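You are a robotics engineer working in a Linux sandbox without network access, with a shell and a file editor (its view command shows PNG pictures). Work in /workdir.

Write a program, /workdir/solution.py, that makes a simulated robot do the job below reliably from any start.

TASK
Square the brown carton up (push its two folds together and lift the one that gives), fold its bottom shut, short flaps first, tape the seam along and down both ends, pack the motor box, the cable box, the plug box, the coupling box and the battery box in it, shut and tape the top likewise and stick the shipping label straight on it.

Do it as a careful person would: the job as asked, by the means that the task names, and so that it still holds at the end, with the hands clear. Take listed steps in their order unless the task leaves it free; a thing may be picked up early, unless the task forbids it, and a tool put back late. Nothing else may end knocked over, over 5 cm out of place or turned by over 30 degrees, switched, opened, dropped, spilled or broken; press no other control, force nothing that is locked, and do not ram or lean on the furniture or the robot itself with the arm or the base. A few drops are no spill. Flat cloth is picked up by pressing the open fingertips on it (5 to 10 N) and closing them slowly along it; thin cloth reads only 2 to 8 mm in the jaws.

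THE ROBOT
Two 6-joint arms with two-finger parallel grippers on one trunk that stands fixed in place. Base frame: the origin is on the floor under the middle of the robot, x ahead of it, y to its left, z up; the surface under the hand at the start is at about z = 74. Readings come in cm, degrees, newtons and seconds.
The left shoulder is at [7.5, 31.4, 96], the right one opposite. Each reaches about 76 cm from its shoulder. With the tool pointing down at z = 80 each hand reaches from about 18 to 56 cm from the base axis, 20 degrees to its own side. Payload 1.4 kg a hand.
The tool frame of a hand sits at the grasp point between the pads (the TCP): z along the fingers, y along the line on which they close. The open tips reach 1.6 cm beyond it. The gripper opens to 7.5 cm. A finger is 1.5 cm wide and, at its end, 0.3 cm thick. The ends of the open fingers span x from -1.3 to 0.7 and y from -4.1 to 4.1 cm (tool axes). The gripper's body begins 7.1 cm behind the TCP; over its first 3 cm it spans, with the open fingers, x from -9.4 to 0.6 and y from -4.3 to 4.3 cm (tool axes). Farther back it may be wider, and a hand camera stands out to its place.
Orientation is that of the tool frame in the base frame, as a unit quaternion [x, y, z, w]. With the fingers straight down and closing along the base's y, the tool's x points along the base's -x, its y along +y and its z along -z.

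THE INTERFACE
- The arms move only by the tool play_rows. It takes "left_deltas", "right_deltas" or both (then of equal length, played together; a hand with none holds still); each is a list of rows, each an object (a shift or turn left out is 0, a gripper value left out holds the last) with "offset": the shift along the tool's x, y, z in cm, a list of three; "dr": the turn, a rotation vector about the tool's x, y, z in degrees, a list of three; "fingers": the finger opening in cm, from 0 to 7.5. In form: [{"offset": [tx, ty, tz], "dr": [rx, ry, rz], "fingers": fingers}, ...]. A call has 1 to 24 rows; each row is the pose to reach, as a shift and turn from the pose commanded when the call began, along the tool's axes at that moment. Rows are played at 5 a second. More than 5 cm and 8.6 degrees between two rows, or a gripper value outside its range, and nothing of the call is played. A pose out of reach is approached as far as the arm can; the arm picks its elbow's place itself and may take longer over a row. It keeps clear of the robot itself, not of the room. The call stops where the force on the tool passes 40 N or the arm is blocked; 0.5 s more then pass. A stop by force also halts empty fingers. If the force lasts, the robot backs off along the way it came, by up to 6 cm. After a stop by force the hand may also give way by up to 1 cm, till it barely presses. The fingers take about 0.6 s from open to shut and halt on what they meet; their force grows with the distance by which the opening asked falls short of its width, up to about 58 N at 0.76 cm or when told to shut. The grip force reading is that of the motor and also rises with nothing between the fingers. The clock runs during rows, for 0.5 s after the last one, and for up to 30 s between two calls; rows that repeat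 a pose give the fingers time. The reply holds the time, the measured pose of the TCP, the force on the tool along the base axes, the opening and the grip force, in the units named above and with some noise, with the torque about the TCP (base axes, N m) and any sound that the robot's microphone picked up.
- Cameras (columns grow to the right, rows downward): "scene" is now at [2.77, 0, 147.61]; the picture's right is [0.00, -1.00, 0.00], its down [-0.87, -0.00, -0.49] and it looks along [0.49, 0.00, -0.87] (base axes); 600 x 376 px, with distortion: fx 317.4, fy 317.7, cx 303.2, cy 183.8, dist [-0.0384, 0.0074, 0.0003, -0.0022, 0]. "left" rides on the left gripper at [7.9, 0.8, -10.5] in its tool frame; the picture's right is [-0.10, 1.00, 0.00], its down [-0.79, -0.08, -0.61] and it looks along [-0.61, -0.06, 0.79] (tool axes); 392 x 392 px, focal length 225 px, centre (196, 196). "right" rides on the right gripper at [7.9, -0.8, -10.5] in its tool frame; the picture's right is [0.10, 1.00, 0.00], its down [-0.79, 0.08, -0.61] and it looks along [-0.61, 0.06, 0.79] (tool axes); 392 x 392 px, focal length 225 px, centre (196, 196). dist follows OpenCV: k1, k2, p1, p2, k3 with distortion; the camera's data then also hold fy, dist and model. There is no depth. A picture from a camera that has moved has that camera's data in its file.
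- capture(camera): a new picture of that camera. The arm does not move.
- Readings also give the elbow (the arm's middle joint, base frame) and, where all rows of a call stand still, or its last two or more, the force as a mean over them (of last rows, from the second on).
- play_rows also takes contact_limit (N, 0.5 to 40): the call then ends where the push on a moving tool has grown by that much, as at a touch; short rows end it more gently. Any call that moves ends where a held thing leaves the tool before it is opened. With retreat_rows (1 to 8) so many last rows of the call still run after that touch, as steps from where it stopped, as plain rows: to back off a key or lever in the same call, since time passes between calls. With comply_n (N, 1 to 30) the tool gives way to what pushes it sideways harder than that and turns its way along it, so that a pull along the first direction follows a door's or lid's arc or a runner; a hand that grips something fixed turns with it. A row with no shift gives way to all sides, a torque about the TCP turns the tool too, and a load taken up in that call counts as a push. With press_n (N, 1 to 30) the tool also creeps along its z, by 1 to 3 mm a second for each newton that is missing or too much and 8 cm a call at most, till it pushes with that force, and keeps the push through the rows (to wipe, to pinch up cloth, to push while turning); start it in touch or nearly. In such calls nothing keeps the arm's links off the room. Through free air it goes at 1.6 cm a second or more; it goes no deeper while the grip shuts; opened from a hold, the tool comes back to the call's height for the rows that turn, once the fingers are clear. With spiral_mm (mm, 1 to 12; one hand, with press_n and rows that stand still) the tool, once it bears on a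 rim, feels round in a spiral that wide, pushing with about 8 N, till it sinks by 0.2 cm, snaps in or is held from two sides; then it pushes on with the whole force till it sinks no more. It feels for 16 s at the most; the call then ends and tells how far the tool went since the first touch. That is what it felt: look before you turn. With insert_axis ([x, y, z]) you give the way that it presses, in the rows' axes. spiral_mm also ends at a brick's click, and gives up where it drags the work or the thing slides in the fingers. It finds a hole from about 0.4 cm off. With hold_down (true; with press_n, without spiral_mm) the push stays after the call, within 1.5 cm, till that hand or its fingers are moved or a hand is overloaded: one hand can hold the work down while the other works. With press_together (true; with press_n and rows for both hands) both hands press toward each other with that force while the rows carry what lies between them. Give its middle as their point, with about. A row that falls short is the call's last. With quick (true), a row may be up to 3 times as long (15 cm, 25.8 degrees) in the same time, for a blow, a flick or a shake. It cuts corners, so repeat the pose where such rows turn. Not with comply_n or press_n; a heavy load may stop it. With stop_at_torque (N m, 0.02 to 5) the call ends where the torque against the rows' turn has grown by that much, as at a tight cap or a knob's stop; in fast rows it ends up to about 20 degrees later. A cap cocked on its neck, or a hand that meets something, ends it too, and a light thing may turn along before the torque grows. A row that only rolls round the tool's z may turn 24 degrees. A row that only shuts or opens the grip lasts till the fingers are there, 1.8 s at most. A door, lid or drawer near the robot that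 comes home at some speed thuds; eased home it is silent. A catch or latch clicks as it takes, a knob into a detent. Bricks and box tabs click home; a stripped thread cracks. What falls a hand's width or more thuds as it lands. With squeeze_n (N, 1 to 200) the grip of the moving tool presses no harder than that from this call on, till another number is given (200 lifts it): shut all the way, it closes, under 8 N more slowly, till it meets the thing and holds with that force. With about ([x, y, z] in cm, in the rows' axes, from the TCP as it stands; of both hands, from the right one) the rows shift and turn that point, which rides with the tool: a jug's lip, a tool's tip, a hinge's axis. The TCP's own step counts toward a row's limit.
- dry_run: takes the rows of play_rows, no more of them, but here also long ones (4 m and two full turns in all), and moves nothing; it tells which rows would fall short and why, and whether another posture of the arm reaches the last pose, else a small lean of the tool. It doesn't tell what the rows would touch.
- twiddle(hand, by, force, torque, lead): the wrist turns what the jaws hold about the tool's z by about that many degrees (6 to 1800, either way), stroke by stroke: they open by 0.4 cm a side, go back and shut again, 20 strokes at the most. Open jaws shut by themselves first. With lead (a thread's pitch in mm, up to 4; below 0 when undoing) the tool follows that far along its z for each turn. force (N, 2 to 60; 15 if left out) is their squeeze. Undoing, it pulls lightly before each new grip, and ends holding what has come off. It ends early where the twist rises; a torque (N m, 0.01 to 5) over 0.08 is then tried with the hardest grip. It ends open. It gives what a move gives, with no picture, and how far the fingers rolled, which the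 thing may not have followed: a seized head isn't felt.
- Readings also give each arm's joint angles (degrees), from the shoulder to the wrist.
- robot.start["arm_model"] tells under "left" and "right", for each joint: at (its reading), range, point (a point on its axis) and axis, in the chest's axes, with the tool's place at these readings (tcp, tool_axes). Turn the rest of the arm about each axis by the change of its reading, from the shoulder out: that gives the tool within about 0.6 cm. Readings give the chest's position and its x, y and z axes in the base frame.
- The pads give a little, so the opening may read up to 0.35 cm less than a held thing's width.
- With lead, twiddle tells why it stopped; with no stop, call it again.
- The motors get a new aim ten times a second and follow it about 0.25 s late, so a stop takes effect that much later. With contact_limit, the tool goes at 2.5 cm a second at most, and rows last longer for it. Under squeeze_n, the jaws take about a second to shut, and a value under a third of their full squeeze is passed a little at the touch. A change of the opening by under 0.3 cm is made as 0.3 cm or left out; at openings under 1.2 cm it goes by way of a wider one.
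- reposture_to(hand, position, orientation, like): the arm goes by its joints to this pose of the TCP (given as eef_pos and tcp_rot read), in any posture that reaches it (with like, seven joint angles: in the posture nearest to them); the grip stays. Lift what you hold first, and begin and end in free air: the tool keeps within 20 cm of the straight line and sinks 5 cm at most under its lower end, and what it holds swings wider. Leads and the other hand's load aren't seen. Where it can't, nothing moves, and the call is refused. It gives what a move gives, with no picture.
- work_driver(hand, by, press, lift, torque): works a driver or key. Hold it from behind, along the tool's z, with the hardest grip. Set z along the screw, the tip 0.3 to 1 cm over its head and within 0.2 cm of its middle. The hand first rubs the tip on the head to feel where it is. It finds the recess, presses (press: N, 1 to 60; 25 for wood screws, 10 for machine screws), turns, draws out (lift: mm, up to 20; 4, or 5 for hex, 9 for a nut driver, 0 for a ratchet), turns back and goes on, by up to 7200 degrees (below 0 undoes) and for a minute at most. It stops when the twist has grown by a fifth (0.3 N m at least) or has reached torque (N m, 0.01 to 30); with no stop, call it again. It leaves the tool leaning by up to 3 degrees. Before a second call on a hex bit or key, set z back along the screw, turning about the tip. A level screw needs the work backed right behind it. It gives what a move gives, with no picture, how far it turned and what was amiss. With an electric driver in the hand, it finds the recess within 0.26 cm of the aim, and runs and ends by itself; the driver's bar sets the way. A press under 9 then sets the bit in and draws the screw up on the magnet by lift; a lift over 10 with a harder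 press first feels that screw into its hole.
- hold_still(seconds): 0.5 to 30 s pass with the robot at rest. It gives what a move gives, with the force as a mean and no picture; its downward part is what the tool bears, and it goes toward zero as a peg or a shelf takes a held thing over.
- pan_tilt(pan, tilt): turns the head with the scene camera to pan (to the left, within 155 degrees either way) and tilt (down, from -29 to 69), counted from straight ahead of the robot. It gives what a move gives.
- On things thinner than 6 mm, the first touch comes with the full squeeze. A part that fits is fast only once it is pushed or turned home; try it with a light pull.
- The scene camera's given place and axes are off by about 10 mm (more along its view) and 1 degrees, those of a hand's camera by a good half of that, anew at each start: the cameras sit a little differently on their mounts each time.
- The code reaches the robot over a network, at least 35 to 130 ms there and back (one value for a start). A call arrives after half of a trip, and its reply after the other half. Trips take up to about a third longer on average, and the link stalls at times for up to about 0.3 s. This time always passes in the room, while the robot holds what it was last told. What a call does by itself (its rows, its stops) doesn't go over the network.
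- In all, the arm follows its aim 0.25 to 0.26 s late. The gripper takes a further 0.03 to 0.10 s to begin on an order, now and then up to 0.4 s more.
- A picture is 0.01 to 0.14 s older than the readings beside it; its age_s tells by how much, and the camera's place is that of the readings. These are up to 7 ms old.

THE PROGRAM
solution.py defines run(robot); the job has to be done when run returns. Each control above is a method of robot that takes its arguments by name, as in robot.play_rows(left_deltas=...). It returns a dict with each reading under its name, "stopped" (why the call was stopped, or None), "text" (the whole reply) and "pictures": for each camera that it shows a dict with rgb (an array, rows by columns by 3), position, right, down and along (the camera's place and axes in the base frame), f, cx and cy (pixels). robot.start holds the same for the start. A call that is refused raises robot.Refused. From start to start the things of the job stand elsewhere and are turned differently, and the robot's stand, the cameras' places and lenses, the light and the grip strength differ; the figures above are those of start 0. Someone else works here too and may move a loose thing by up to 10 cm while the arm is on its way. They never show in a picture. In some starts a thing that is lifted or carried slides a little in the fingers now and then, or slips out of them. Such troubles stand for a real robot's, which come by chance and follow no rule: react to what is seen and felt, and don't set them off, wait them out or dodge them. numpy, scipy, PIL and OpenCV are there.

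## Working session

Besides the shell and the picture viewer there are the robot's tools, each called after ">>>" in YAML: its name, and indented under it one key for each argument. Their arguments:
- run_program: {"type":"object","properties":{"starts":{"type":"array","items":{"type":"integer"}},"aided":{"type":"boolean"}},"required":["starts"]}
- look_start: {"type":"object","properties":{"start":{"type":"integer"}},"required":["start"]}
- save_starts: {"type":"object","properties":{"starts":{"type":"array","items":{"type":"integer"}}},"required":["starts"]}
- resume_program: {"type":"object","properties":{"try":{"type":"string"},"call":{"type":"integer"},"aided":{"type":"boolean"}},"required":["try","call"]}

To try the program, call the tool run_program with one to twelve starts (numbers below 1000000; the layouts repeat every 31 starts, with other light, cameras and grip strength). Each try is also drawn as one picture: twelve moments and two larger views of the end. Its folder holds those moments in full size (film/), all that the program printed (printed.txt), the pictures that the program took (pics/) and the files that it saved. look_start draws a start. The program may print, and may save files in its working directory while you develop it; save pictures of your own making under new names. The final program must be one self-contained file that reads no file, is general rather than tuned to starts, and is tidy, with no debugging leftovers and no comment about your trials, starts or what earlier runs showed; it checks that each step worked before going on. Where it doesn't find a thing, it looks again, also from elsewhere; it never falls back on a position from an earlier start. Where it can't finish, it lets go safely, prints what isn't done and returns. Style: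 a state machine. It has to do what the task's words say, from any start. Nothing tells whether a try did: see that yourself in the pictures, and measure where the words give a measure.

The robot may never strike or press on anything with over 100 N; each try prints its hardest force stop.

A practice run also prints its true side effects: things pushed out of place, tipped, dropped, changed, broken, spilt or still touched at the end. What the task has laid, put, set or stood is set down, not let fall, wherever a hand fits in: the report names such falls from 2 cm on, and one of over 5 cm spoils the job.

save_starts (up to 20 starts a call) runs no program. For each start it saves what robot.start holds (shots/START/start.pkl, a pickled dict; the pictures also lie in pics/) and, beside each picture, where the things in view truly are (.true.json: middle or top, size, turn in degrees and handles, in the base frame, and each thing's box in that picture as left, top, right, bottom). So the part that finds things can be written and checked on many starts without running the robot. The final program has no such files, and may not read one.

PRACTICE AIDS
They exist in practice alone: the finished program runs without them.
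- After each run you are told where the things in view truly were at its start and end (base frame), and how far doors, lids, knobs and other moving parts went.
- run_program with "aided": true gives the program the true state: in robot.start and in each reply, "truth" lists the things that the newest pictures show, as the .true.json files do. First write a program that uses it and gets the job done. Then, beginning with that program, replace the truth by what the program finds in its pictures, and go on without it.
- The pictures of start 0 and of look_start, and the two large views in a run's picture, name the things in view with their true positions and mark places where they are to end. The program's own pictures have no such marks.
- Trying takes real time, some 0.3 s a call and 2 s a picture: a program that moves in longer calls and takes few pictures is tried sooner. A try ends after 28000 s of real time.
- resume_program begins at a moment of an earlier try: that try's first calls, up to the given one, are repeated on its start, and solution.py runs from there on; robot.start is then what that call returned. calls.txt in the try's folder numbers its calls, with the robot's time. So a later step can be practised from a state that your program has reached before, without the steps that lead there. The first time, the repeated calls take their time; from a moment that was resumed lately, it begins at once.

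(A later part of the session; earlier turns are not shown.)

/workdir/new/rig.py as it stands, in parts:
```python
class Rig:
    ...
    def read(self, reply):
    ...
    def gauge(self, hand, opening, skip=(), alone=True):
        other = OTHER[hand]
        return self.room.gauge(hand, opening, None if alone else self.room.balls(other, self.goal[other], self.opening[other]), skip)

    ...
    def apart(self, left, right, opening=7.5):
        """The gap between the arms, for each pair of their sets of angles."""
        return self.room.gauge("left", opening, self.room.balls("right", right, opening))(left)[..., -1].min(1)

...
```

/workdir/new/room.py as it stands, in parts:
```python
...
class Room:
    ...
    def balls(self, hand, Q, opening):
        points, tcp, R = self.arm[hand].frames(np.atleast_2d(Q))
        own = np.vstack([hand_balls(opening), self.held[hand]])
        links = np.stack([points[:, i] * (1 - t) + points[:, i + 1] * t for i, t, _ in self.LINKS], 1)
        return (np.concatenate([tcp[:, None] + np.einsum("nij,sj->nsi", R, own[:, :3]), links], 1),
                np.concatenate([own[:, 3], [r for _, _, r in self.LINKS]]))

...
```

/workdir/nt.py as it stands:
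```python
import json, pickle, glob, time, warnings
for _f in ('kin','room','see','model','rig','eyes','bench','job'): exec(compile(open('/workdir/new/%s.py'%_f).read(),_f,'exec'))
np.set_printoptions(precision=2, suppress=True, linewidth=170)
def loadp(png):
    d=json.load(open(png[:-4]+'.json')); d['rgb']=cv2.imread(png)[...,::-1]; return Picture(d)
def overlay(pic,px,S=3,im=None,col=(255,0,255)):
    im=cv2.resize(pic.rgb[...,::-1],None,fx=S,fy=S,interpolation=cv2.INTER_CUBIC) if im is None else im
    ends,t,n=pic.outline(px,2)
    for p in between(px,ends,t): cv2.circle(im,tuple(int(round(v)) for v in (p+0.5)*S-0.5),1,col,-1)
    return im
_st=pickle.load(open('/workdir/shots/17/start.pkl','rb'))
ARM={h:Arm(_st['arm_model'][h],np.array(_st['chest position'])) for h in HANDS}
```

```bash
        self.rig.carry(hand, np.column_stack([apply(B, balls[:, :3]), balls[:, 3]]), weight, apply(B, centre), apply(B, point))

    def regauge(self, most):
        """See how the thing sits in the fingers now, and give that grip. It may have moved by most (cm, degrees)."""
        hand, name, grip, source = self.hold
        seen = self.eyes.held(hand, name, grip)
        if seen is not None:
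            self.carry(hand, name, seen, source)
            if np.any(np.array(gap(grip, seen)) > most):
                raise Trouble("the %s has slid in the fingers" % name)
        return self.hold[2]

    def lower(self, T):
        """Set the held thing down at T, from just above, and open the fingers a little."""
        rig = self.rig
        hand, name, grip, _ = self.hold
        rig.follow({hand: [up(T @ grip, 1.2)]}, step=1)
        rig.settle(hand)
        rig.follow({hand: [T @ grip]}, step=0.4)
        rig.carry(hand)
        rig.press({hand: -Z})
        self.hold = None
        rig.grip(hand, min(rig.opening[hand] + 0.9, 7.5))

    def put(self, T):
        """Set the held thing down on the table."""
        rig = self.rig
        hand, name, grip, _ = self.hold
        rig.travel({hand: up(T @ pose(-2 * grip[:3, 2]) @ grip, 3)})
        self.lower(T)
        self.note(name, T)
        rig.grip(hand, min(rig.opening[hand] + 1.5, 7.5), 2)
        rig.follow({hand: [back(T @ grip, 6)]})

    def let_go(self):
        """After trouble: set down what is held, back off and put the arms aside."""
        rig = self.rig
        if self.hold:
            hand, name, grip, source = self.hold
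            if rig.opening[hand] < 1:
                self.hold = None
                rig.carry(hand)
                self.note(name, source)
        for h in HANDS:
            if not (self.hold and self.hold[0] == h):
                rig.carry(h)
                rig.grip(h, max(rig.opening[h], 1.5), 2)
            rig.back_off(h)
        if self.hold:
            self.put(self.hold[3])
        rig.park()
EOF
cat >> new/rig.py <<'EOF'

    def back_off(self, hand):
        """Stop pushing and move up and away from whatever the hand is near."""
        gaps = self.gauge(hand, self.opening[hand], alone=False)
        self.goal[hand] = self.angles[hand]
        steps = [2 * unit(d) for d in itertools.product((-1, 0, 1), (-1, 0, 1), (0, 1)) if any(d)]
        path = [self.now[hand]]
        for _ in range(10):
            poses = [pose(step) @ path[-1] for step in steps]
            Q, margins = zip(*(self.arm[hand].ik(T) for T in poses))
            crowding = np.maximum(3 - gaps(np.array(Q)), 0).max(1).sum(1)
            best = int(np.argmin(crowding - 0.3 * np.array(steps)[:, 2] + 100 * (np.array(margins) < 0)))
            if margins[best] < 0 or not crowding.any():
                break
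            path.append(poses[best])
            if not crowding[best]:
                break
        self.follow({hand: path})
EOF
cat > new/job.py <<'EOF'


def flap_path(C, flap, keys, angles, force, along=0):
    """Poses and pushes that fold a flap through these angles.

    keys give, for some angles, the fingertips' distance from the hinge and their heading, lean and roll."""
    out, distance, hinge = FLAPS[flap]
    poses, pushes = [], []
    for angle in angles:
        r, heading, lean, roll = (np.interp(angle, [key[0] for key in keys], column) for column in np.array(keys).T[1:])
        face = out * cos(angle) + Z * sin(angle)
        p = out * distance + Z * hinge + r * (Z * cos(angle) - out * sin(angle)) + 0.25 * face + along * X
        poses.append(C @ tip(p, aim(heading, lean, roll)))
        pushes.append(-C[:3, :3] @ face * force * np.clip(angle / 20 + 0.15, 0, 1))
    return poses, pushes


def box_grip(size, lean, offset, heading=0):
    """The tool's pose in a box's frame."""
    depth = min(0.7 + 0.02 * lean, size[2] - 2.1)
    return pose(turn(Z, heading) @ vec(offset, 0, size[2] / 2 - depth), aim(heading, lean))


def gun_grip(lean, along, depth, heading):
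    """The tool's pose in the gun's frame, on the handle, with the fingers leaning toward the nose."""
    R = turn(Y, -lean) @ aim(heading, 0)
    return pose(vec(along, HANDLE[1], 0) + R[:, 2] * depth, R)


class Job:
    """The state machine. A state is a method that does one step, checks it and gives the next state."""
    STATES = {"survey": "find the things", "stage_gun": "lay the tape gun ready", "clear": "make room for the carton",
              "square": "square the carton up", "turn_over": "stand the carton bottom up",
              "bottom_short": "fold the bottom's short flaps", "bottom_long": "fold the bottom's long flaps", "tape_bottom": "tape the bottom",
              "turn_upright": "turn the carton upright", "pack": "pack the boxes",
              "top_short": "fold the top's short flaps", "top_long": "fold the top's long flaps", "tape_top": "tape the top",
              "return_gun": "put the tape gun back", "label": "stick the label on"}
    TRIES = 5

    # Where the carton is worked on (x, y, yaw): across the robot's front, or so that the right arm can tape it.
    ACROSS, HOME = (42, 0, -90), (43, 0, -33)
    CARRYING_GRIP, TAPING_GRIP = gun_grip(0, -6.5, 0.6, 0), gun_grip(15, -5.3, 1.2, 180)

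    # Corner angle, push, share of the shift, right tip below its fold, left tip up its wall, and the hands' leans.
    SQUARING = [(9, 10, 0, 0, 0, 28, 0), (9, 22, 0, 0, 0, 28, 0), (20, 10, 0, 0, 0, 28, 0), (32, 6, 0, 0, 0, 28, 0), (45, 4, 0, 0.5, 0, 28, 0),
                (60, 3, 0, 1.5, 0, 28, 0), (75, 3, 0, 2.5, 0, 28, 0), (80, 2, 0, 2.5, 1.5, 30, 0), (90, 2, 1, 2.5, 2, 36, 0),
                (105, 3, 1, 3, 4, 52, 10), (120, 3, 1, 3, 5, 62, 20), (137, 6, 1, 3, 6, 68, 25), (120, 1, 1, 3, 5, 62, 20), (100, 0, 1, 3, 5, 62, 10)]

    # A box's place in the carton (x, y), its tilt toward the middle as it goes in, and the lean and offset of its grip.
    SLOTS = {"motor": (-3.6, 4.9, 17, 8, 4.1), "cable": (-4.7, -4.4, 15, 4, 3.6), "plug": (7.3, 5.1, 20, 33, -1.3),
             "coupling": (3.7, -3.5, 13, 20, 0), "battery": (8.4, -4.3, 20, 39, -0.7)}

    def __init__(self, robot):
        self.bench = Bench(robot)
        self.rig, self.eyes, self.room = self.bench.rig, self.bench.eyes, self.bench.room
        self.gun_home = self.gun_ready = None
        self.packed = []
        self.state, self.failures = "survey", collections.Counter()

    def run(self):
        while self.state != "done":
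            self.step()
            if self.failures[self.state] >= self.TRIES:
                names = list(self.STATES)
                print("Not done:", "; ".join(self.STATES[name] for name in names[names.index(self.state):]))
                return
        print("The carton is packed, taped and labelled.")

    def step(self):
        try:
            self.state = getattr(self, self.state)()
        except Trouble as trouble:
            print("Could not %s: %s." % (self.STATES[self.state], trouble))
            self.failures[self.state] += 1
            for _ in range(3):
                with contextlib.suppress(Trouble):
                    self.bench.let_go()
                    break

    # Making ready

    def survey(self):
        bench, room = self.bench, self.room
        room.things["unknown"] = [block(pose((60, 0, TABLE + 4)), (90, 130, 8)), block(pose((80, 0, TABLE + 16)), (28, 130, 32))]
        self.rig.park()
        bench.note_carton(self.eyes.calibrate(), "lying")
        room.things["board"] = self.eyes.surroundings(self.eyes.capture("scene"))
        bench.look("gun", "label", *BOXES)
        del room.things["unknown"]
        return "stage_gun"

    def site(self):
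        """Balls that cover the room which the carton and the hands need until the carton stands."""
        F = flat(*self.bench.carton[:3])
        balls = [[(*apply(F, (x, y, 2)), 2.5) for x in np.linspace(-13, 13, 8) for y in np.linspace(-29, 14, 13)], [(*self.HOME[:2], TABLE, 19)]]
        for h, poses in self.squaring()[0].items():
            centres, radii = self.room.balls(h, np.array([self.rig.solve(h, T) for T in poses]), 0)
            balls += [np.column_stack([row, radii + 0.7]) for row in centres]
        return np.vstack(balls)

    def elbow_room(self, name, T, site):
        """The gap from a thing at T to the site, and its least gap to another thing or the table's edge."""
        blocks = self.bench.blocks(name, T)
        points = corners(blocks[:1] if name == "gun" else blocks)[0]
        balls = GUN_BALLS if name == "gun" else box_balls(self.eyes.size[name])
        others = (distances(apply(T, balls[:, :3]), self.room.blocks(("table", "trunk", "carton", name))) - balls[:, 3:]).min()
        return (distances(site[:, :3], blocks).min(1) - site[:, 3]).min(), min(others, min(map(self.eyes.inside_table, points)) + 2)

    def stage_gun(self):
        """Turn the gun so that the right hand can take it as it must for taping."""
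        bench = self.bench
        bench.look("gun", "carton")
        site = self.site()

        def merit(G):
            free, apart = self.elbow_room("gun", G, site)
            if min(free, apart) < 0:
                return min(free, apart) - 200
            poses = [back(G @ grip, way) for grip in (self.CARRYING_GRIP, self.TAPING_GRIP) for way in (0, 7)]
            return min(self.rig.rate("right", poses, 5.5, ["gun"]), 24) + 3 * min(free, 2) + 3 * min(apart, 4)
        self.gun_ready = max((flat(x, y, yaw, GUN_HEIGHT) for x in range(28, 53, 3) for y in range(-55, -30, 3) for yaw in range(35, 80, 10)), key=merit)
        bench.pick("right", "gun", self.CARRYING_GRIP, 2.1, 200)
        if self.gun_home is None:
            self.gun_home = bench.hold[3]
        bench.put(self.gun_ready)
        bench.look("gun")
        if np.any(np.array(gap(bench.place["gun"], self.gun_ready)) > (3, 12)):
            raise Trouble("the gun does not lie as it was put")
        return "clear"

    def clear(self):
        """Move the boxes that lie where the carton is made, or that it would cut off from the left arm."""
        bench = self.bench
        bench.look("carton")
        site, base = self.site(), self.rig.arm["left"].base
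        way = {name: np.linalg.norm((bench.place[name][:3, 3] - base)[:2]) for name in BOXES}
        astray = [name for name in sorted(BOXES, key=way.get)
                  if way[name] > 55 or bench.place[name][1, 3] < 22 or self.elbow_room(name, bench.place[name], site)[0] < 0]
        if not astray:
            return "square"
        if any(self.restage(name, site) for name in astray) or any(self.draw_in(name) for name in astray):
            self.failures["clear"] += 0.2
            return "clear"
        raise Trouble("the %s box cannot be got at" % astray[0])

    def packing_grip(self, name, B):
        """How well a box at B can be taken as it must be for its slot, and its frame turned the better way round."""
        size = self.eyes.size[name]
        grip = box_grip(size, *self.SLOTS[name][3:])
        frames = [B @ flat(0, 0, yaw, 0) for yaw in (0, 180)]
        rates = [self.rig.rate("left", [F @ grip, back(F @ grip, 7)], min(size[1] + 3.3, 7.5), [name]) for F in frames]
        return max(rates), frames[int(np.argmax(rates))], grip

    def restage(self, name, site):
        """Set a box down where it is out of the way and can be taken for packing. Tells whether there was a way to."""
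        bench, rig = self.bench, self.rig
        B, size, base = bench.place[name], self.eyes.size[name], rig.arm["left"].base

        def rate(T, width):
            return rig.rate("left", [T, back(T, 7), up(back(T, 2), 3)], min(width + 3.3, 7.5), [name])
        grips = [(box_grip(size, lean, offset, 90 * k), size[1 - k % 2]) for k in range(4) if size[1 - k % 2] < 6.1
                 for lean in (0, 15, 30, 40, 48) for offset in {0, -max(size[k % 2] / 2 - 2.5, 0)}]
        grips = sorted(((rate(B @ grip, width) - 2 * np.linalg.norm(grip[:2, 3]), grip, width) for grip, width in grips), key=lambda g: -g[0])
        grips = [g for g in grips if rate(B @ g[1], g[2]) > 6][:5]
        spots = []
        for r, angle, yaw in itertools.product(range(24, 53, 4), range(-8, 60, 6), range(-60, 91, 30)) if grips else ():
            S = box_pose((*(base + turn(Z, angle) @ (r * X))[:2], angle + yaw), size)
            free, apart = self.elbow_room(name, S, site)
            if free > 1.2 and apart > 2.5 and S[1, 3] > 24:
                spots.append((min(apart, 5) + 0.5 * min(free, 3) - abs(yaw) / 30 - gap(B, S)[0] / 25, S))
        for _, S in sorted(spots, key=lambda spot: -spot[0]):
            if self.packing_grip(name, S)[0] > 14:
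                for (_, grip, width), yaw in itertools.product(grips, (0, 180)):
                    if rate(S @ flat(0, 0, yaw, 0) @ grip, width) > 10:
                        bench.pick("left", name, grip, width, 35)
                        bench.regauge((3, 25))
                        bench.put(S @ flat(0, 0, yaw, 0))
                        return True
        return False

    def draw_in(self, name):
        """Hook a finger over the far edge of a box that is too far to grip, and pull. Tells whether there was a way to."""
        bench, rig = self.bench, self.rig
        B, size = bench.place[name], self.eyes.size[name]
        others = self.room.blocks(("table", "trunk", "carton", name))
        balls, carton = box_balls(size), self.room.things["carton"]

        def hook(B, heading, aside, lean, roll, pull):
            d = turn(Z, heading) @ X
            start, run = aside * np.cross(Z, d) @ B[:3, :2], d @ B[:3, :2]
            edge = ((vec(*size[:2]) / 2 - start * np.sign(run)) / (np.abs(run) + 1e-6)).min()
            p = B[:3, 3] + aside * np.cross(Z, d) + d * (edge + 0.7) + Z * (size[2] / 2 - 0.7 * cos(lean) / sin(lean))
            return [tip(p - d * way + Z * height, aim(heading, lean, roll)) for way, height in ((1, 3), (0, 1), (0, 0), (pull, 0), (pull, 4))]
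        plans, radial = [], bearing(B[:3, 3] - rig.arm["left"].base)
        for heading in radial + vec(0, -15, 15, -30, 30):
            swept = [apply(B, balls[:, :3]) - turn(Z, heading) @ X * way for way in range(1, 10)]
            pull = sum(1 for _ in itertools.takewhile(lambda p: distances(p, others).min() > 3 and distances(p, carton).min() > 0.3, swept))
            for aside, (lean, roll) in itertools.product((0, -1, 1, -1.8, 1.8), ((45, 0), (55, 90), (55, -90), (62, 90), (62, -90), (68, 90), (68, -90))):
                plan = (heading, aside, lean, roll, max(pull, 2))
                if pull and rig.rate("left", hook(B, *plan), 0, [name]) > 3:
                    plans.append((pull * cos(2 * (heading - radial)) - 2 * abs(aside) - lean / 5, plan))
        if not plans:
            return False
        plan = max(plans)[1]
        rig.reach({"left": hook(B, *plan)[0]}, {"left": 0})
        if not bench.spot(self.eyes.capture("left"), name) or gap(B, bench.place[name])[0] > 2:
            raise Trouble("the %s box is no longer where it was" % name)
        path = hook(bench.place[name], *plan)
        rig.follow({"left": path[1:2]})
        rig.settle("left")
        rig.follow({"left": path[2:]}, step=1, push={"left": [-3 * Z, -3 * Z, NONE]})
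        bench.note(name, pose(turn(Z, plan[0]) @ X * -plan[4]) @ B)
        bench.look(name)
        return True

    # Making the carton

    def squaring(self):
        """Poses and pushes for the hands that open the carton and bend it past square, and the carton's place after them."""
        x, y, yaw, corner = self.bench.carton
        F, shift = flat(x, y, yaw), np.clip(y, 0, 10)
        keys = [key for key in self.SQUARING if key[0] > corner + 5 or key[0] > 90]
        keys = [(corner if corner > 10 else 0, 4, 0, *keys[0][3:5], 28, 0)] + keys

        def plan(along, pitch):
            poses, pushes = {h: [] for h in HANDS}, {h: [] for h in HANDS}
            for angle, force, share, depth, rise, *leans in keys:
                r = 17 - depth * (angle > 90)
                points = (vec(along, 12.3 - rise * cos(angle), 0.1 + rise * sin(angle)),
                          vec(along, -11.8 - r * cos(angle) - 0.15 * depth, max(r * sin(angle) - depth * (angle <= 90) - 0.3, 0.1)))
                for h, p, lean in zip(HANDS, points, leans):
                    poses[h].append(F @ tip(p - share * shift * Y, turn(Y, -pitch) @ tool(vec(0, -SIDE[h] * sin(lean), -cos(lean)), -X)))
                    pushes[h].append(F[:3, :3] @ unit(points[1] - points[0]) * SIDE[h] * force - 2 * Z * (p[2] < 0.2))
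            for h in HANDS:
                out = F[:3, 1] * SIDE[h]
                poses[h] = [pose(1.6 * out + z * Z) @ poses[h][0] for z in (5, 1.2, 0)] + poses[h] + [pose(7 * out + 2 * Z) @ poses[h][-1]]
                pushes[h] = [NONE, NONE, -1.5 * Z] + pushes[h] + [NONE]
            return poses, pushes
        best = []
        for along in (0, -2, 2, -3.5, 3.5):
            plans = [(plan(along, pitch), 0.3 * abs(pitch) + abs(along)) for pitch in (0, 10, -10, 20, -20, 30)]
            rated = [max(((self.rig.rate(h, poses[h], 0, ["carton", "gun", *BOXES]) - cost, poses[h], pushes[h]) for (poses, pushes), cost in plans),
                         key=lambda r: r[0]) for h in HANDS]
            best.append(rated)
        rated = max(best, key=lambda pair: min(r[0] for r in pair))
        return *({h: r[i] for h, r in zip(HANDS, rated)} for i in (1, 2)), (*apply(F, -shift * Y)[:2], yaw)

    def square(self):
        """Push the folds together, lift the right one, and bend the walls past square so that they stay."""
        bench, rig = self.bench, self.rig
        bench.look("carton")
        poses, pushes, place = self.squaring()

        def go(part):
            rig.follow({h: poses[h][part] for h in HANDS}, step=1.2, deg=4, push={h: pushes[h][part] for h in HANDS})
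        bench.approach({h: poses[h][0] for h in HANDS}, dict.fromkeys(HANDS, 0))
        go(slice(1, 2))
        rig.settle(*HANDS)
        go(slice(2, -3))
        rig.wait(3)
        go(slice(-3, None))
        bench.note_carton((*place, 87))
        rig.park()
        for corner in (87, 45, 5):
            bench.note_carton((*place, corner))
            if bench.spot(self.eyes.capture("scene"), "carton"):
                break
        if not 78 < bench.carton[3] < 102:
            raise Trouble("its corners stand at %.0f degrees" % bench.carton[3])
        return "turn_over"

    def swing(self, C, axis, half, pivot, end, top, spin):
        """Lift the carton between the backs of two fingers, off its middle, so that it swings from the frame C to end."""
        rig = self.rig

        def hold(h, p, F, angle, gap=0):
            a = unit(F[:3, :3] @ axis * (1, 1, 0))
            return tip(p + a * SIDE[h] * (half + gap), turn(a, angle) @ tool(np.cross(a, Z) * cos(38) - SIDE[h] * a * sin(38), -Z))
        start, stop = apply(C, pivot), apply(end, pivot) + 0.2 * Z
        high = vec(*stop[:2], top)
        frames = [blend(flat(0, 0, 0), flat(0, 0, wrap(bearing(end[:3, :3] @ axis) - bearing(C[:3, :3] @ axis))), t) @ C for t in (0.5, 1)]

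        def way(h, angle):
            return [hold(h, start + 3 * Z, C, angle, 3), hold(h, start, C, angle, 1.5), hold(h, start, C, angle), hold(h, start, C, angle),
                    hold(h, vec(*(0.7 * start + 0.3 * high)[:2], top), C, angle), hold(h, (0.35 * start + 0.65 * high) * (1, 1, 0) + top * Z, frames[0], angle),
                    hold(h, high, end, angle), hold(h, high, end, angle + spin), hold(h, stop, end, angle + spin),
                    hold(h, stop, end, angle + spin, 0.3), hold(h, stop, end, angle + spin, 4)]
        poses = {h: max((way(h, angle) for angle in range(0, 120, 5)), key=lambda poses: rig.rate(h, poses, 0, ["carton"])) for h in HANDS}
        pushes = {h: [-SIDE[h] * f * unit(F[:3, :3] @ axis * (1, 1, 0)) for f, F in zip((0, 0, 0, 6, 6, 6, 6, 6, 6, 0, 0), [C] * 5 + frames[:1] + [end] * 5)]
                  for h in HANDS}
        self.bench.approach({h: poses[h][0] for h in HANDS}, dict.fromkeys(HANDS, 0))
        rig.follow({h: poses[h][1:2] for h in HANDS})
        rig.settle(*HANDS)
        for part, step in ((slice(2, 8), 1), (slice(8, 10), 0.7), (slice(10, 11), 1.5)):
            rig.follow({h: poses[h][part] for h in HANDS}, step=step, push={h: pushes[h][part] for h in HANDS})

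    def turn_over(self):
        bench = self.bench
        C = bench.look("carton")
        end = pose((*self.ACROSS[:2], MIDDLE["bottom up"]), np.column_stack([Y, X, -Z]))
        self.swing(C, X, 12.3, -3.2 * Z, end, TABLE + 21.5, 18)
        bench.note_carton((*self.ACROSS, 90, *OPEN), "bottom up")
        bench.look("carton")
        return "bottom_short"

    def move_carton(self, place):
        """Bring the open carton to its place by a long flap, and give its frame."""
        bench, rig = self.bench, self.rig
        grip = pose((-9, -8.7, 10.5), aim(0, 52)) if bench.stance == "bottom up" else pose((-2, 8.7, 11.3), aim(0, 30))
        for _ in range(4):
            C, D = bench.look("carton"), standing(place, bench.stance)
            if np.all(np.array(gap(C, D)) < (1.5, 5)):
                return C
            bench.approach({"left": back(C @ grip, 6)}, {"left": 5})
            rig.follow({"left": [C @ grip]})
            rig.grip("left", 0, 4, squeeze_n=200)
            if rig.opening["left"] > 0.1:
                rig.follow({"left": [up(blend(C, D, t) @ grip, 0.4) for t in np.linspace(0, 1, 7)]}, deg=4)
                bench.note_carton((*place, *bench.carton[3:]))
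            rig.grip("left", 4)
            rig.follow({"left": [back(rig.aimed("left"), 7)]})
        raise Trouble("the carton does not come to its place")

    def fold(self, C, work, angles, force):
        """Lead flaps through these angles; work gives each hand's flap, its keys and the place along it."""
        paths = {h: flap_path(C, flap, keys, angles, force, along) for h, (flap, keys, along) in work.items()}
        self.rig.follow({h: path[0] for h, path in paths.items()}, step=1.1 if force else 2, push={h: path[1] for h, path in paths.items()})

    def before_flaps(self, C, work):
        """Bring the fingers to the outside of standing flaps."""
        goals = {h: pose(3 * C[:3, :3] @ FLAPS[flap][0]) @ flap_path(C, flap, keys, [-3], 0, along)[0][0] for h, (flap, keys, along) in work.items()}
        self.bench.approach(goals, dict.fromkeys(work, 0))

    def check_folded(self, work, most=2.5):
        for h, (flap, _, _) in work.items():
            if np.linalg.norm(self.rig.lag(h)) > most:
                raise Trouble("the %s flap does not give" % flap)

    def crease(self, C, work, angle, force, rest):
        """Fold two flaps that face each other to this angle, hold them so that the creases set, and let them come back to rest."""
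        self.before_flaps(C, work)
        self.fold(C, work, np.linspace(-3, angle, 12), force)
        self.check_folded(work)
        self.rig.wait(4)
        self.leave_flaps(C, work, angle, rest)

    def leave_flaps(self, C, work, angle, rest):
        self.fold(C, work, np.linspace(angle, rest - 25, 5), 0)
        self.rig.follow({h: [up(back(self.rig.aimed(h), 3), 1.5)] for h in work})
        self.bench.note_flaps(**{flap: rest for flap, _, _ in work.values()})

    def bottom_short(self):
        C = self.move_carton(self.ACROSS)
        work = {h: (flap, [(0, 5.5, heading, 58, 0), (90, 5.5, heading, 35, 0), (150, 5.5, heading, 15, 0)], 0)
                for h, flap, heading in (("left", "near", 0), ("right", "far", 180))}
        self.crease(C, work, 154, 3, 92)
        return "bottom_long"

    def bottom_long(self):
        C = self.move_carton(self.HOME)
        work = {h: (h, [(0, 7, heading, 60, 0), (90, 7, heading, 35, 0)], 0) for h, heading in (("left", -50), ("right", 90))}
        self.crease(C, work, 92, 5, 54)
        return "tape_bottom"

    def tape(self):
        """Run the gun up the far end, along the seam and down the near end, while the left hand holds the flaps and the carton."""
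        bench, rig = self.bench, self.rig
        bench.look("carton", "gun")
        bench.pick("right", "gun", self.TAPING_GRIP, 2.1, 200)
        top = up(bench.frame(), LID)

        def gun_at(x, z, pitch):
            R = np.column_stack([vec(-cos(pitch), 0, -sin(pitch)), vec(sin(pitch), 0, -cos(pitch)), -Y])
            return top @ pose(vec(x, 0, z) - R @ ROLLER, R) @ bench.hold[2]

        def roll(*keys):
            rig.follow({"right": [gun_at(*key[:3]) for key in keys]}, step=1, deg=3,
                       push={"right": [top[:3, :3] @ vec(key[3], 0, key[4]) for key in keys]})

        def lay(part, *keys):
            rig.heard.clear()
            roll(*keys)
            if not any("rip" in sound for sound in rig.heard):
                raise Trouble("no tape came off along the " + part)

        def left_at(x, y, z, heading, lean):
            return top @ tip((x, y, z), aim(heading, lean))
        bench.approach({"right": gun_at(17, -4, 92), "left": left_at(-7, 0, 8, 0, 35)}, {"left": 7.5})
        bench.regauge((1.5, 10))
        rig.follow({"left": [left_at(-7, 0, z, 0, 35) for z in (4, 0.1, 0)]}, step=1, push={"left": [NONE, -8 * Z, -14 * Z]})
        if rig.lag("left")[2] > 1.5:
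            raise Trouble("the flaps do not lie flat")
        bench.note_flaps(**dict(zip(FLAPS, SHUT)))
        roll((15, -4.9, 92, 0, 0))
        rig.settle("right")
        lay("far end", (13.6, -4.9, 92, 0, 0), (13.5, -4.9, 92, -6, 0), (13.5, -1.5, 92, -6, 2), (13.5, 0.5, 92, -5, 2))
        lay("seam", (13, 1.7, 94, -3, 2), (11.5, 1.7, 96, -1, 0), (11.5, 1.15, 96, -2, -7), (8, 1.15, 100, -2, -8), (3, 1.15, 100, -2, -8))
        rig.follow({"left": [left_at(-7, y, z, 0, 35) for y, z in ((0, 0), (0, 5), (14, 7))]}, step=2, fingers={"left": 7.5})
        lay("seam", (-4, 1.15, 120, -1, -8), (-11, 1.15, 148, 0, -7))
        rig.travel({"left": left_at(3, 8, 4, -57, 55)}, {"left": 0})
        rig.follow({"left": [left_at(1, 1, z, -57, 55) for z in (1.5, 0.2, 0)]}, step=1, push={"left": [NONE, NONE, -14 * Z]})
        roll((-12.3, 1.15, 150, 0, -5), (-13.3, 0.6, 150, 1, -3))
        lay("near end", (-13.5, -1.5, 150, 2, -1), (-13.5, -1.8, 150, 7, 0), (-13.5, -5.3, 150, 8, -1))
        roll((-13.5, -5.3, 150, 0, 0), (-17, -5.3, 143, 0, 0), (-23, -4, 120, 0, 0))
        rig.follow({"left": [left_at(1, 1, 0, -57, 55), left_at(3, 8, 5, -57, 55)]})
        rig.park("left")
        bench.put(self.gun_ready)
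        bench.look("carton")
        if min(bench.carton[4::2]) < 80:
            raise Trouble("the tape does not hold the flaps")

    def tape_bottom(self):
        self.tape()
        return "turn_upright"

    def turn_upright(self):
        bench = self.bench
        C = bench.look("carton")
        end = standing(self.HOME, "upright") @ pose(NONE, turn(Y, 180))
        self.swing(C, Y, 8.9, vec(-2.5, 0, -4.2), end, TABLE + 19, 40)
        bench.note_carton((*self.HOME, 90, *OPEN), "upright")
        bench.look("carton")
        return "pack"

    # Packing and closing

    def way_in(self, slot, grip, opening):
        """Poses of the hand, from over the carton down to a slot, that keep it and the box clear of walls and flaps."""
        arm, C = self.rig.arm["left"], self.bench.frame()
        gaps = self.rig.gauge("left", opening)
        moves = list(itertools.product((-1.5, 0, 1.5), (-1.5, 0, 1.5), (-8, -4, 0, 4), (-5, 0, 5)))
        path = [up(slot @ grip, 2.5), up(slot @ grip, 5)]
        for _ in range(6):
            T = path[-1]
            poses = [pose(T[:3, 3] + C[:3, :3] @ vec(x, y, 2.8), turn(C[:3, 1], pitch) @ turn(C[:3, 0], side) @ T[:3, :3]) for x, y, pitch, side in moves]
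            Q, margins = zip(*(arm.ik(T) for T in poses))
            merit = np.minimum(np.minimum(gaps(np.array(Q)).min((1, 2)), np.array(margins) / 6), 2.5) - np.abs(moves) @ (0.03, 0.03, 0.01, 0.01)
            path.append(poses[int(np.argmax(merit))])
        return path[::-1]

    def pack(self):
        """Put the next box in."""
        bench, rig = self.bench, self.rig
        name = next(name for name in BOXES if name not in self.packed)
        self.move_carton(self.HOME)
        if name not in bench.seen:
            bench.look(name)
        rate, bench.place[name], grip = self.packing_grip(name, bench.place[name])
        if rate < 6:
            site = np.array([(*self.HOME[:2], TABLE, 21)])
            if not self.restage(name, site) and not self.draw_in(name):
                raise Trouble("the %s box cannot be got at" % name)
            self.failures["pack"] += 0.2
            return "pack"
        size, (x, y, tilt, _, _) = self.eyes.size[name], self.SLOTS[name]
        edge = vec(0, -np.sign(y) * size[1] / 2, -size[2] / 2)
        slot = pose((x, y + edge[1], FLOOR), turn(X, tilt * np.sign(y))) @ pose(-edge)
        bench.pick("left", name, grip, size[1], 35)
        C = bench.frame()
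        bench.approach({"left": self.way_in(C @ slot, grip, size[1])[0]}, {})
        path = self.way_in(C @ slot, bench.regauge((1.2, 9)), size[1])
        try:
            rig.follow({"left": path[:-1]})
            rig.settle("left")
            bench.lower(C @ slot)
            self.packed.append(name)
            self.room.things[name] = [block(C @ pose((x, y, FLOOR + size[2] / 2)), size)]
        finally:
            rig.follow({"left": [T for T in path[::-1] if T[2, 3] > rig.now["left"][2, 3]] or path[:1]}, step=2)
        return "pack" if len(self.packed) < len(BOXES) else "top_short"

    def top_short(self):
        C = self.move_carton(self.HOME)
        work = {"left": ("near", [(0, 6.5, 0, 60, 0), (80, 6, 0, 45, 0), (118, 6, 0, 35, 0)], 0),
                "right": ("far", [(0, 7, 105, 40, 90), (60, 6, 105, 20, 90), (118, 6, 105, 10, 90)], 0)}
        self.crease(C, work, 116, 3.5, 69)
        return "top_long"

    def top_long(self):
        """The left hand holds both short flaps down, with its fingertips and its camera's housing, till the right flap lies over them."""
        bench, rig = self.bench, self.rig
        C = bench.look("carton")
        right, left = ({h: (h, [(0, 7.5, heading, 65, 0), (90, 7, heading, 45, 0)], along)} for h, heading, along in (("right", 90, 5), ("left", -50, -1)))

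        def brace(z, y=3.6):
            return C @ tip((7.8, y, z), aim(0, 49, 5))
        bench.approach({"left": brace(12.7)}, {"left": 0})
        rig.carry("left", point=vec(3, 0, -3))
        rig.follow({"left": [brace(8.7)]}, step=1)
        rig.settle("left")
        rig.follow({"left": [brace(4.7), brace(2.5), brace(2.5)]}, step=1, push={"left": [-3 * Z, -9 * Z, -13 * Z]})
        self.before_flaps(C, right)
        self.fold(C, right, (-3, 8, 20, 35, 48, 60), 7.5)
        self.check_folded(right)
        rig.follow({"left": [brace(3.7), brace(8.7), brace(14.7, 6.6)]})
        rig.carry("left")
        self.fold(C, right, (70, 80, 90), 7)
        rig.press({"right": -14 * Z})
        bench.note_flaps(right=90, far=90, near=90)
        self.before_flaps(C, left)
        self.fold(C, left, (-3, 8, 20, 35, 50, 65, 80, 91), 7.5)
        self.check_folded(left)
        rig.press(dict.fromkeys(HANDS, -10 * Z))
        rig.wait(3)
        self.leave_flaps(C, {**left, **right}, 91, 52)
        return "tape_top"

    def tape_top(self):
        self.tape()
        return "return_gun"

    def return_gun(self):
        bench = self.bench
        bench.look("gun")
        bench.pick("right", "gun", self.CARRYING_GRIP, 2.1, 200)
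        bench.regauge((3, 25))
        bench.put(self.gun_home)
        bench.look("gun")
        if np.any(np.array(gap(bench.place["gun"], self.gun_home)) > (2.5, 15)):
            raise Trouble("the gun does not lie where it was found")
        return "label"

    def label(self):
        """Draw the label off its feeder by its free end, lay it beside the seam and rub it down."""
        bench, rig = self.bench, self.rig
        top = up(bench.look("carton", "label"), LID)

        def grip(heading):
            return tip((-3.9, 0, -0.6), aim(heading, 68, -90))

        def laying(heading):
            return [top @ tip((x, -4.5, z), aim(heading - 2, 72, -90)) for x, z in ((-3, 9), (-3, 4.5), (-3.6, 2.5), (-3.9, 0.8), (-6, 1), (-9, 1.5), (-9, 4))]

        def taking(heading):
            return [bench.place["label"] @ pose((-way, 0, 0.8 * rise)) @ grip(heading) for way, rise in ((5, 1), (0, 0), (2, 2), (8, 8))]

        def rubbing(x, y, z):
            return top @ tip((x, y - 4.5, z), aim(-60, 42))
        heading = max(range(-25, 30, 5), key=lambda h: rig.rate("right", taking(h) + laying(h), 0, ["label", "carton"]) - 0.3 * abs(h))
        bench.pick("right", "label", grip(heading), 0, 200, vec(-5, 0, 0.8))
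        rig.follow({"right": taking(heading)[2:]}, step=1)
        rig.carry("right", [(0, 0, z, 4) for z in (4, 8)])
        path = laying(heading)
        bench.approach({"right": path[0]}, {})
        rig.follow({"right": path[1:4]}, step=0.7)
        rig.carry("right")
        rig.travel({"left": rubbing(4.5, 0, 4)}, {"left": 0})
        rig.follow({"left": [rubbing(4.5, 0, 0.5), rubbing(4.5, 0, 0), rubbing(0.5, 0, 0)]}, step=1, push={"left": [NONE, -6 * Z, -6 * Z]})
        rig.grip("right", 1.2)
        rig.follow({"right": path[4:]}, step=0.8)
        rig.follow({"left": [rubbing(0.5, 0, 0), rubbing(0.5, 0, 3)]})
        rig.park("right")
        for y in (0, -2.6, 2.6):
            for end in (-5, 5):
                rig.follow({"left": [rubbing(0, y, 1.5), rubbing(0, y, 0), rubbing(end, y, 0), rubbing(end, y, 1.5)]}, push={"left": [NONE, -5 * Z, -5 * Z, NONE]})
        bench.look("carton")
        return "done"


def run(robot):
    Job(robot).run()
EOF
python3 - <<'EOF'
s=open('/workdir/new/kin.py').read(); s=s.replace("import itertools\n","import collections\nimport contextlib\nimport itertools\n"); open('/workdir/new/kin.py','w').write(s)
s=open('/workdir/new/bench.py').read()
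s=s.replace("        self.place = {}\n","        self.place, self.seen = {}, []\n").replace("        seen = [name for name in dict","        self.seen = [name for name in dict").replace("if name not in seen):","if name not in self.seen):")
open('/workdir/new/bench.py','w').write(s)
EOF
cat > build.sh <<'EOF'
#!/bin/bash
# ./build.sh [dev [STOP_STATE]]
cd /workdir; cat new/{kin,room,see,model,rig,eyes,bench,job}.py > solution.py
if [ "$1" = dev ]; then echo "STOP = '$2'" >> solution.py; cat new/dev.py >> solution.py; fi
python3 -m py_compile solution.py && wc -l solution.py
EOF
chmod +x build.sh; sed -i "s/'rig','eyes')/'rig','eyes','bench','job')/" nt.py
cat > dry.py <<'EOF'
"""kinematic dry run of the whole job on known layouts: python3 dry.py [layouts]"""
from nt import *
import sys
LAY=pickle.load(open('layouts.pkl','rb'))
class Robot:
    class Refused(Exception): pass
    def __init__(s,n): s.start=pickle.load(open(f'shots/{n}/start.pkl','rb')); s.t=0
LOG={}
def play(g,commands,fingers=None,**o):
    n=len(next(iter(commands.values()))); g.robot.t+=0.2*n+0.7*math.ceil(n/24)
    for h in commands:
        g.sent[h]=commands[h][-1]; g.angles[h]=g.goal[h]; g.now[h]=g.arm[h].fk(g.goal[h])
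        if fingers and h in fingers: g.opening[h]=fingers[h] if fingers[h] or 'squeeze_n' not in o else g.width
    g.heard.append('rip')
_run=Rig.run
def run_(g,angles,*a,**k):
    for h,Q in angles.items():
        m=min(g.arm[h].ik(g.arm[h].fk(q))[1] for q in Q); LOG['m']=min(LOG.get('m',99),m)
        d=g.gauge(h,0,('carton','table','label')+tuple(BOXES)+('gun',))(np.array(Q)).min(); LOG['c']=min(LOG.get('c',99),d)
    QL,QR=(np.array(angles[h]) if h in angles else g.goal[h][None] for h in HANDS); LOG['a']=min(LOG.get('a',99),g.apart(QL,QR,0).min())
    return _run(g,angles,*a,**k)
Rig.run=run_; Rig.play=play; Rig.wait=lambda g,s: setattr(g.robot,'t',g.robot.t+s)
_park=Rig.park
def park(g,*h): g.unsure=set(); _park(g,*h)
Rig.park=park
_pick=Bench.pick
def pick(b,hand,name,grip,width,*a): b.rig.width=width or 0.0; LOG['x']=LOG.get('x','')+name[:3]+' '; _pick(b,hand,name,grip,width,*a); b.rig.width=0.3
Bench.pick=pick
_di=Job.draw_in
def di(j,name):
    r=_di(j,name); LOG['x']=LOG.get('x','')+('hook-%s '%name[:3] if r else ''); return r
Job.draw_in=di
Eyes.capture=lambda e,n: None; Eyes.held=lambda e,h,n,g: g
Eyes.carton=lambda e,pic,shape,guess,*a: guess
def main(n):
    L=LAY[n]; Eyes.calibrate=lambda e: vec(*L['carton'],2)
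    def sur(e,pic):
        e.table=np.float32([(min(20,L['carton'][0]-12),-60),(99,-60),(99,58),(min(20,L['carton'][0]-12),58)]).reshape(-1,1,2); return [block(pose((max(v[0] for k,v in L.items() if 'box' in k)+21,10,89)),(24,45,30))]
    Eyes.surroundings=sur
    def thing(e,pic,name,near=None,taken=()):
        if near is not None: return near
        if name=='gun': return flat(*L.get('red tape gun',(L['carton'][0],L['carton'][1]-42,10)),GUN_HEIGHT)
        if name=='label': x,y,a=L.get('shipping label',(70,-35,-90)); return flat(x,y,a+90,LABEL_HEIGHT)
        x,y,a=L[name+' box']; s=e.size[name]; return box_pose((x,y,a+90*(s[0]<s[1])),s)
    Eyes.thing=thing
    r=Robot(n); j=Job(r); j.rig.width=0.3; out=''; t0=time.time(); seq=[]
    while j.state!='done':
        st=j.state
        if not seq or seq[-1][0]!=st: LOG.clear(); seq.append([st,None])
        try: j.state=getattr(j,st)()
        except Trouble as e: out+=' FAIL %s: %s'%(st,e); seq[-1][1]=dict(LOG); break
        seq[-1][1]=dict(LOG)
        if j.failures[st]>=5: out+=' LOOP '+st; break
    bad=' '.join('%s(m%.0f c%.1f a%.1f)'%(s,l.get('m',99),l.get('c',99),l.get('a',99)) for s,l in seq if l.get('m',99)<3 or l.get('c',99)<0.5 or l.get('a',99)<0.5 or '-v' in sys.argv)
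    print(n,'%.0fs cpu %.0f'%(r.t,time.time()-t0),bad,'|',' / '.join(l.get('x','') for s,l in seq if s in('clear','pack')),out,flush=True)
if __name__=='__main__':
    for n in [int(a) for a in sys.argv[1:] if a[0]!='-'] or range(20): main(n)
EOF
./build.sh && python3 dry.py 17 -v
```

```text
1665 solution.pyTraceback (most recent call last):
  File "/workdir/dry.py", line 57, in <module>
    for n in [int(a) for a in sys.argv[1:] if a[0]!='-'] or range(20): main(n)
                                                                       ~~~~^^^
  File "/workdir/dry.py", line 50, in main
    try: j.state=getattr(j,st)()
                 ~~~~~~~~~~~~~^^
  File "job", line 122, in stage_gun
  File "/workdir/dry.py", line 27, in pick
    def pick(b,hand,name,grip,width,*a): b.rig.width=width or 0.0; LOG['x']=LOG.get('x','')+name[:3]+' '; _pick(b,hand,name,grip,width,*a); b.rig.width=0.3
                                                                                                          ~~~~~^^^^^^^^^^^^^^^^^^^^^^^^^^^
  File "bench", line 77, in pick
  File "rig", line 194, in reach
  File "rig", line 164, in travel
  File "/workdir/dry.py", line 20, in run_
    QL,QR=(np.array(angles[h]) if h in angles else g.goal[h][None] for h in HANDS); LOG['a']=min(LOG.get('a',99),g.apart(QL,QR,0).min())
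                                                                                                                 ~~~~~~~^^^^^^^^^
  File "rig", line 168, in apart
  File "room", line 59, in gaps
ValueError: all the input array dimensions except for the concatenation axis must match exactly, but along dimension 0, the array at index 0 has size 1 and the array at index 1 has size 12
```

```bash
cd /workdir && python3 - <<'EOF'
s=open('new/rig.py').read()
s=s.replace('''        return self.room.gauge("left", opening, self.room.balls("right", right, opening))(left)''','''        left, right = np.broadcast_arrays(left, right)
        return self.room.gauge("left", opening, self.room.balls("right", right, opening))(left)''')
open('new/rig.py','w').write(s)
EOF
python3 dry.py 17 -v; (python3 dry.py 0 1 2 3 4 5 6 7 8 9 > /tmp/d1 2>&1 &  python3 dry.py 10 11 12 13 14 15 16 18 19 > /tmp/d2 2>&1; wait); cat /tmp/d1 /tmp/d2
```

```text
17 732s cpu 44 survey(m17 c11.0 a49.6) stage_gun(m28 c6.6 a52.1) clear(m22 c3.3 a49.0) square(m18 c9.4 a18.9) turn_over(m21 c3.2 a24.0) bottom_short(m21 c11.1 a5.3) bottom_long(m25 c7.5 a-2.3) tape_bottom(m28 c0.3 a0.4) turn_upright(m24 c2.6 a17.2) pack(m6 c1.0 a34.4) top_short(m15 c-2.2 a1.5) top_long(m26 c3.9 a2.2) tape_top(m28 c-2.7 a1.2) return_gun(m28 c6.6 a52.1) label(m12 c-1.0 a2.7) | cou cab bat  / mot cab plu cou bat  
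0 686s cpu 18 turn_over(m13 c0.2 a23.9) bottom_long(m25 c7.5 a-2.3) tape_bottom(m28 c0.3 a0.4) top_short(m15 c-2.2 a1.5) tape_top(m28 c-2.7 a1.2) | mot cab bat plu  / mot cab plu cou bat   FAIL label: the right hand cannot reach [ 66. -48.  82.]
1 711s cpu 48 square(m19 c0.4 a18.9) turn_over(m6 c0.5 a23.8) bottom_long(m25 c7.5 a-2.3) tape_bottom(m28 c0.3 a0.4) top_short(m15 c-2.2 a1.5) tape_top(m28 c-2.7 a1.2) label(m12 c-1.0 a2.7) | cou cab  / mot cab plu cou bat  
2 762s cpu 42 bottom_long(m25 c7.5 a-2.3) tape_bottom(m28 c0.3 a0.5) top_short(m15 c-2.2 a1.5) tape_top(m28 c-2.7 a1.2) label(m12 c-1.0 a2.6) | cab bat cou plu  / mot cab plu cou bat  
3 797s cpu 55 square(m19 c0.4 a18.9) bottom_long(m25 c7.5 a-2.3) tape_bottom(m28 c0.3 a0.5) top_short(m15 c-2.2 a1.5) tape_top(m28 c-2.7 a1.2) label(m12 c-1.0 a2.7) | plu mot bat hook-cab hook-cou cou  / mot cab plu cou bat  
4 768s cpu 45 bottom_long(m25 c7.5 a-2.3) tape_bottom(m28 c0.3 a0.4) top_short(m15 c-2.2 a1.5) tape_top(m28 c-2.7 a1.2) label(m5 c-1.0 a2.6) | cou bat plu cab  / mot cab plu cou bat  
5 746s cpu 44 bottom_long(m25 c7.5 a-2.3) tape_bottom(m28 c0.3 a0.5) top_short(m15 c-2.2 a1.5) tape_top(m28 c-2.7 a1.2) label(m2 c-1.0 a2.6) | plu cou bat  / mot cab plu cou bat  
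6 757s cpu 44 square(m19 c0.5 a18.9) bottom_long(m25 c7.5 a-2.3) tape_bottom(m28 c0.3 a0.4) top_short(m15 c-2.2 a1.5) tape_top(m28 c-2.7 a1.2) label(m8 c-1.0 a2.7) | mot cou bat plu  / mot cab plu cou bat  
7 412s cpu 9 bottom_long(m25 c7.5 a-2.3) tape_bottom(m28 c0.3 a0.5) | bat hook-plu hook-plu hook-cou cou  / mot cab   FAIL pack: the plug box cannot be got at
8 87s cpu 3  | mot plu hook-cab   FAIL clear: the cable box cannot be got at
9 92s cpu 5  | cab bat hook-cou   FAIL clear: the coupling box cannot be got at
10 734s cpu 42 bottom_long(m25 c7.5 a-2.3) tape_bottom(m28 c-0.5 a0.4) top_short(m15 c-2.2 a1.5) tape_top(m28 c-2.7 a1.2) label(m9 c-1.0 a2.6) | cab cou bat  / mot cab plu cou bat  
11 118s cpu 4  | cou plu bat hook-cab   FAIL clear: the cable box cannot be got at
12 4s cpu 0  |   FAIL stage_gun: the left hand cannot reach [56. 11. 80.]
13 693s cpu 42 bottom_long(m25 c7.5 a-2.3) tape_bottom(m28 c0.3 a0.5) top_short(m9 c-2.2 a1.5) tape_top(m28 c-2.7 a1.2) label(m12 c-1.0 a2.5) | bat  / mot cab plu cou bat  
14 68s cpu 2  | cou hook-plu   FAIL clear: the plug box cannot be got at
15 308s cpu 8 turn_over(m19 c0.5 a23.9) bottom_long(m25 c7.5 a-2.3) tape_bottom(m28 c-3.5 a0.4) | cab plu  /   FAIL pack: the motor box cannot be got at
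16 756s cpu 35 bottom_long(m25 c7.5 a-2.3) tape_bottom(m28 c0.3 a0.5) top_short(m15 c-2.2 a1.5) tape_top(m28 c-2.7 a1.2) label(m12 c-1.0 a2.7) | mot plu hook-bat bat  / mot cab plu cou bat  
18 746s cpu 48 clear(m16 c0.5 a48.9) bottom_long(m25 c7.5 a-2.3) tape_bottom(m28 c0.3 a0.4) top_short(m15 c-2.2 a1.5) tape_top(m28 c-2.7 a1.2) label(m12 c-1.0 a2.7) | mot plu hook-bat bat  / mot cab plu cou bat  
19 669s cpu 17 bottom_long(m25 c7.5 a-2.3) tape_bottom(m28 c0.3 a0.4) top_short(m15 c-2.2 a1.5) tape_top(m28 c-2.7 a1.2) label(m-1 c8.7 a52.3) | cou bat plu  / mot cab plu cou bat   FAIL label: the right hand cannot reach [ 63. -41.  86.]
```

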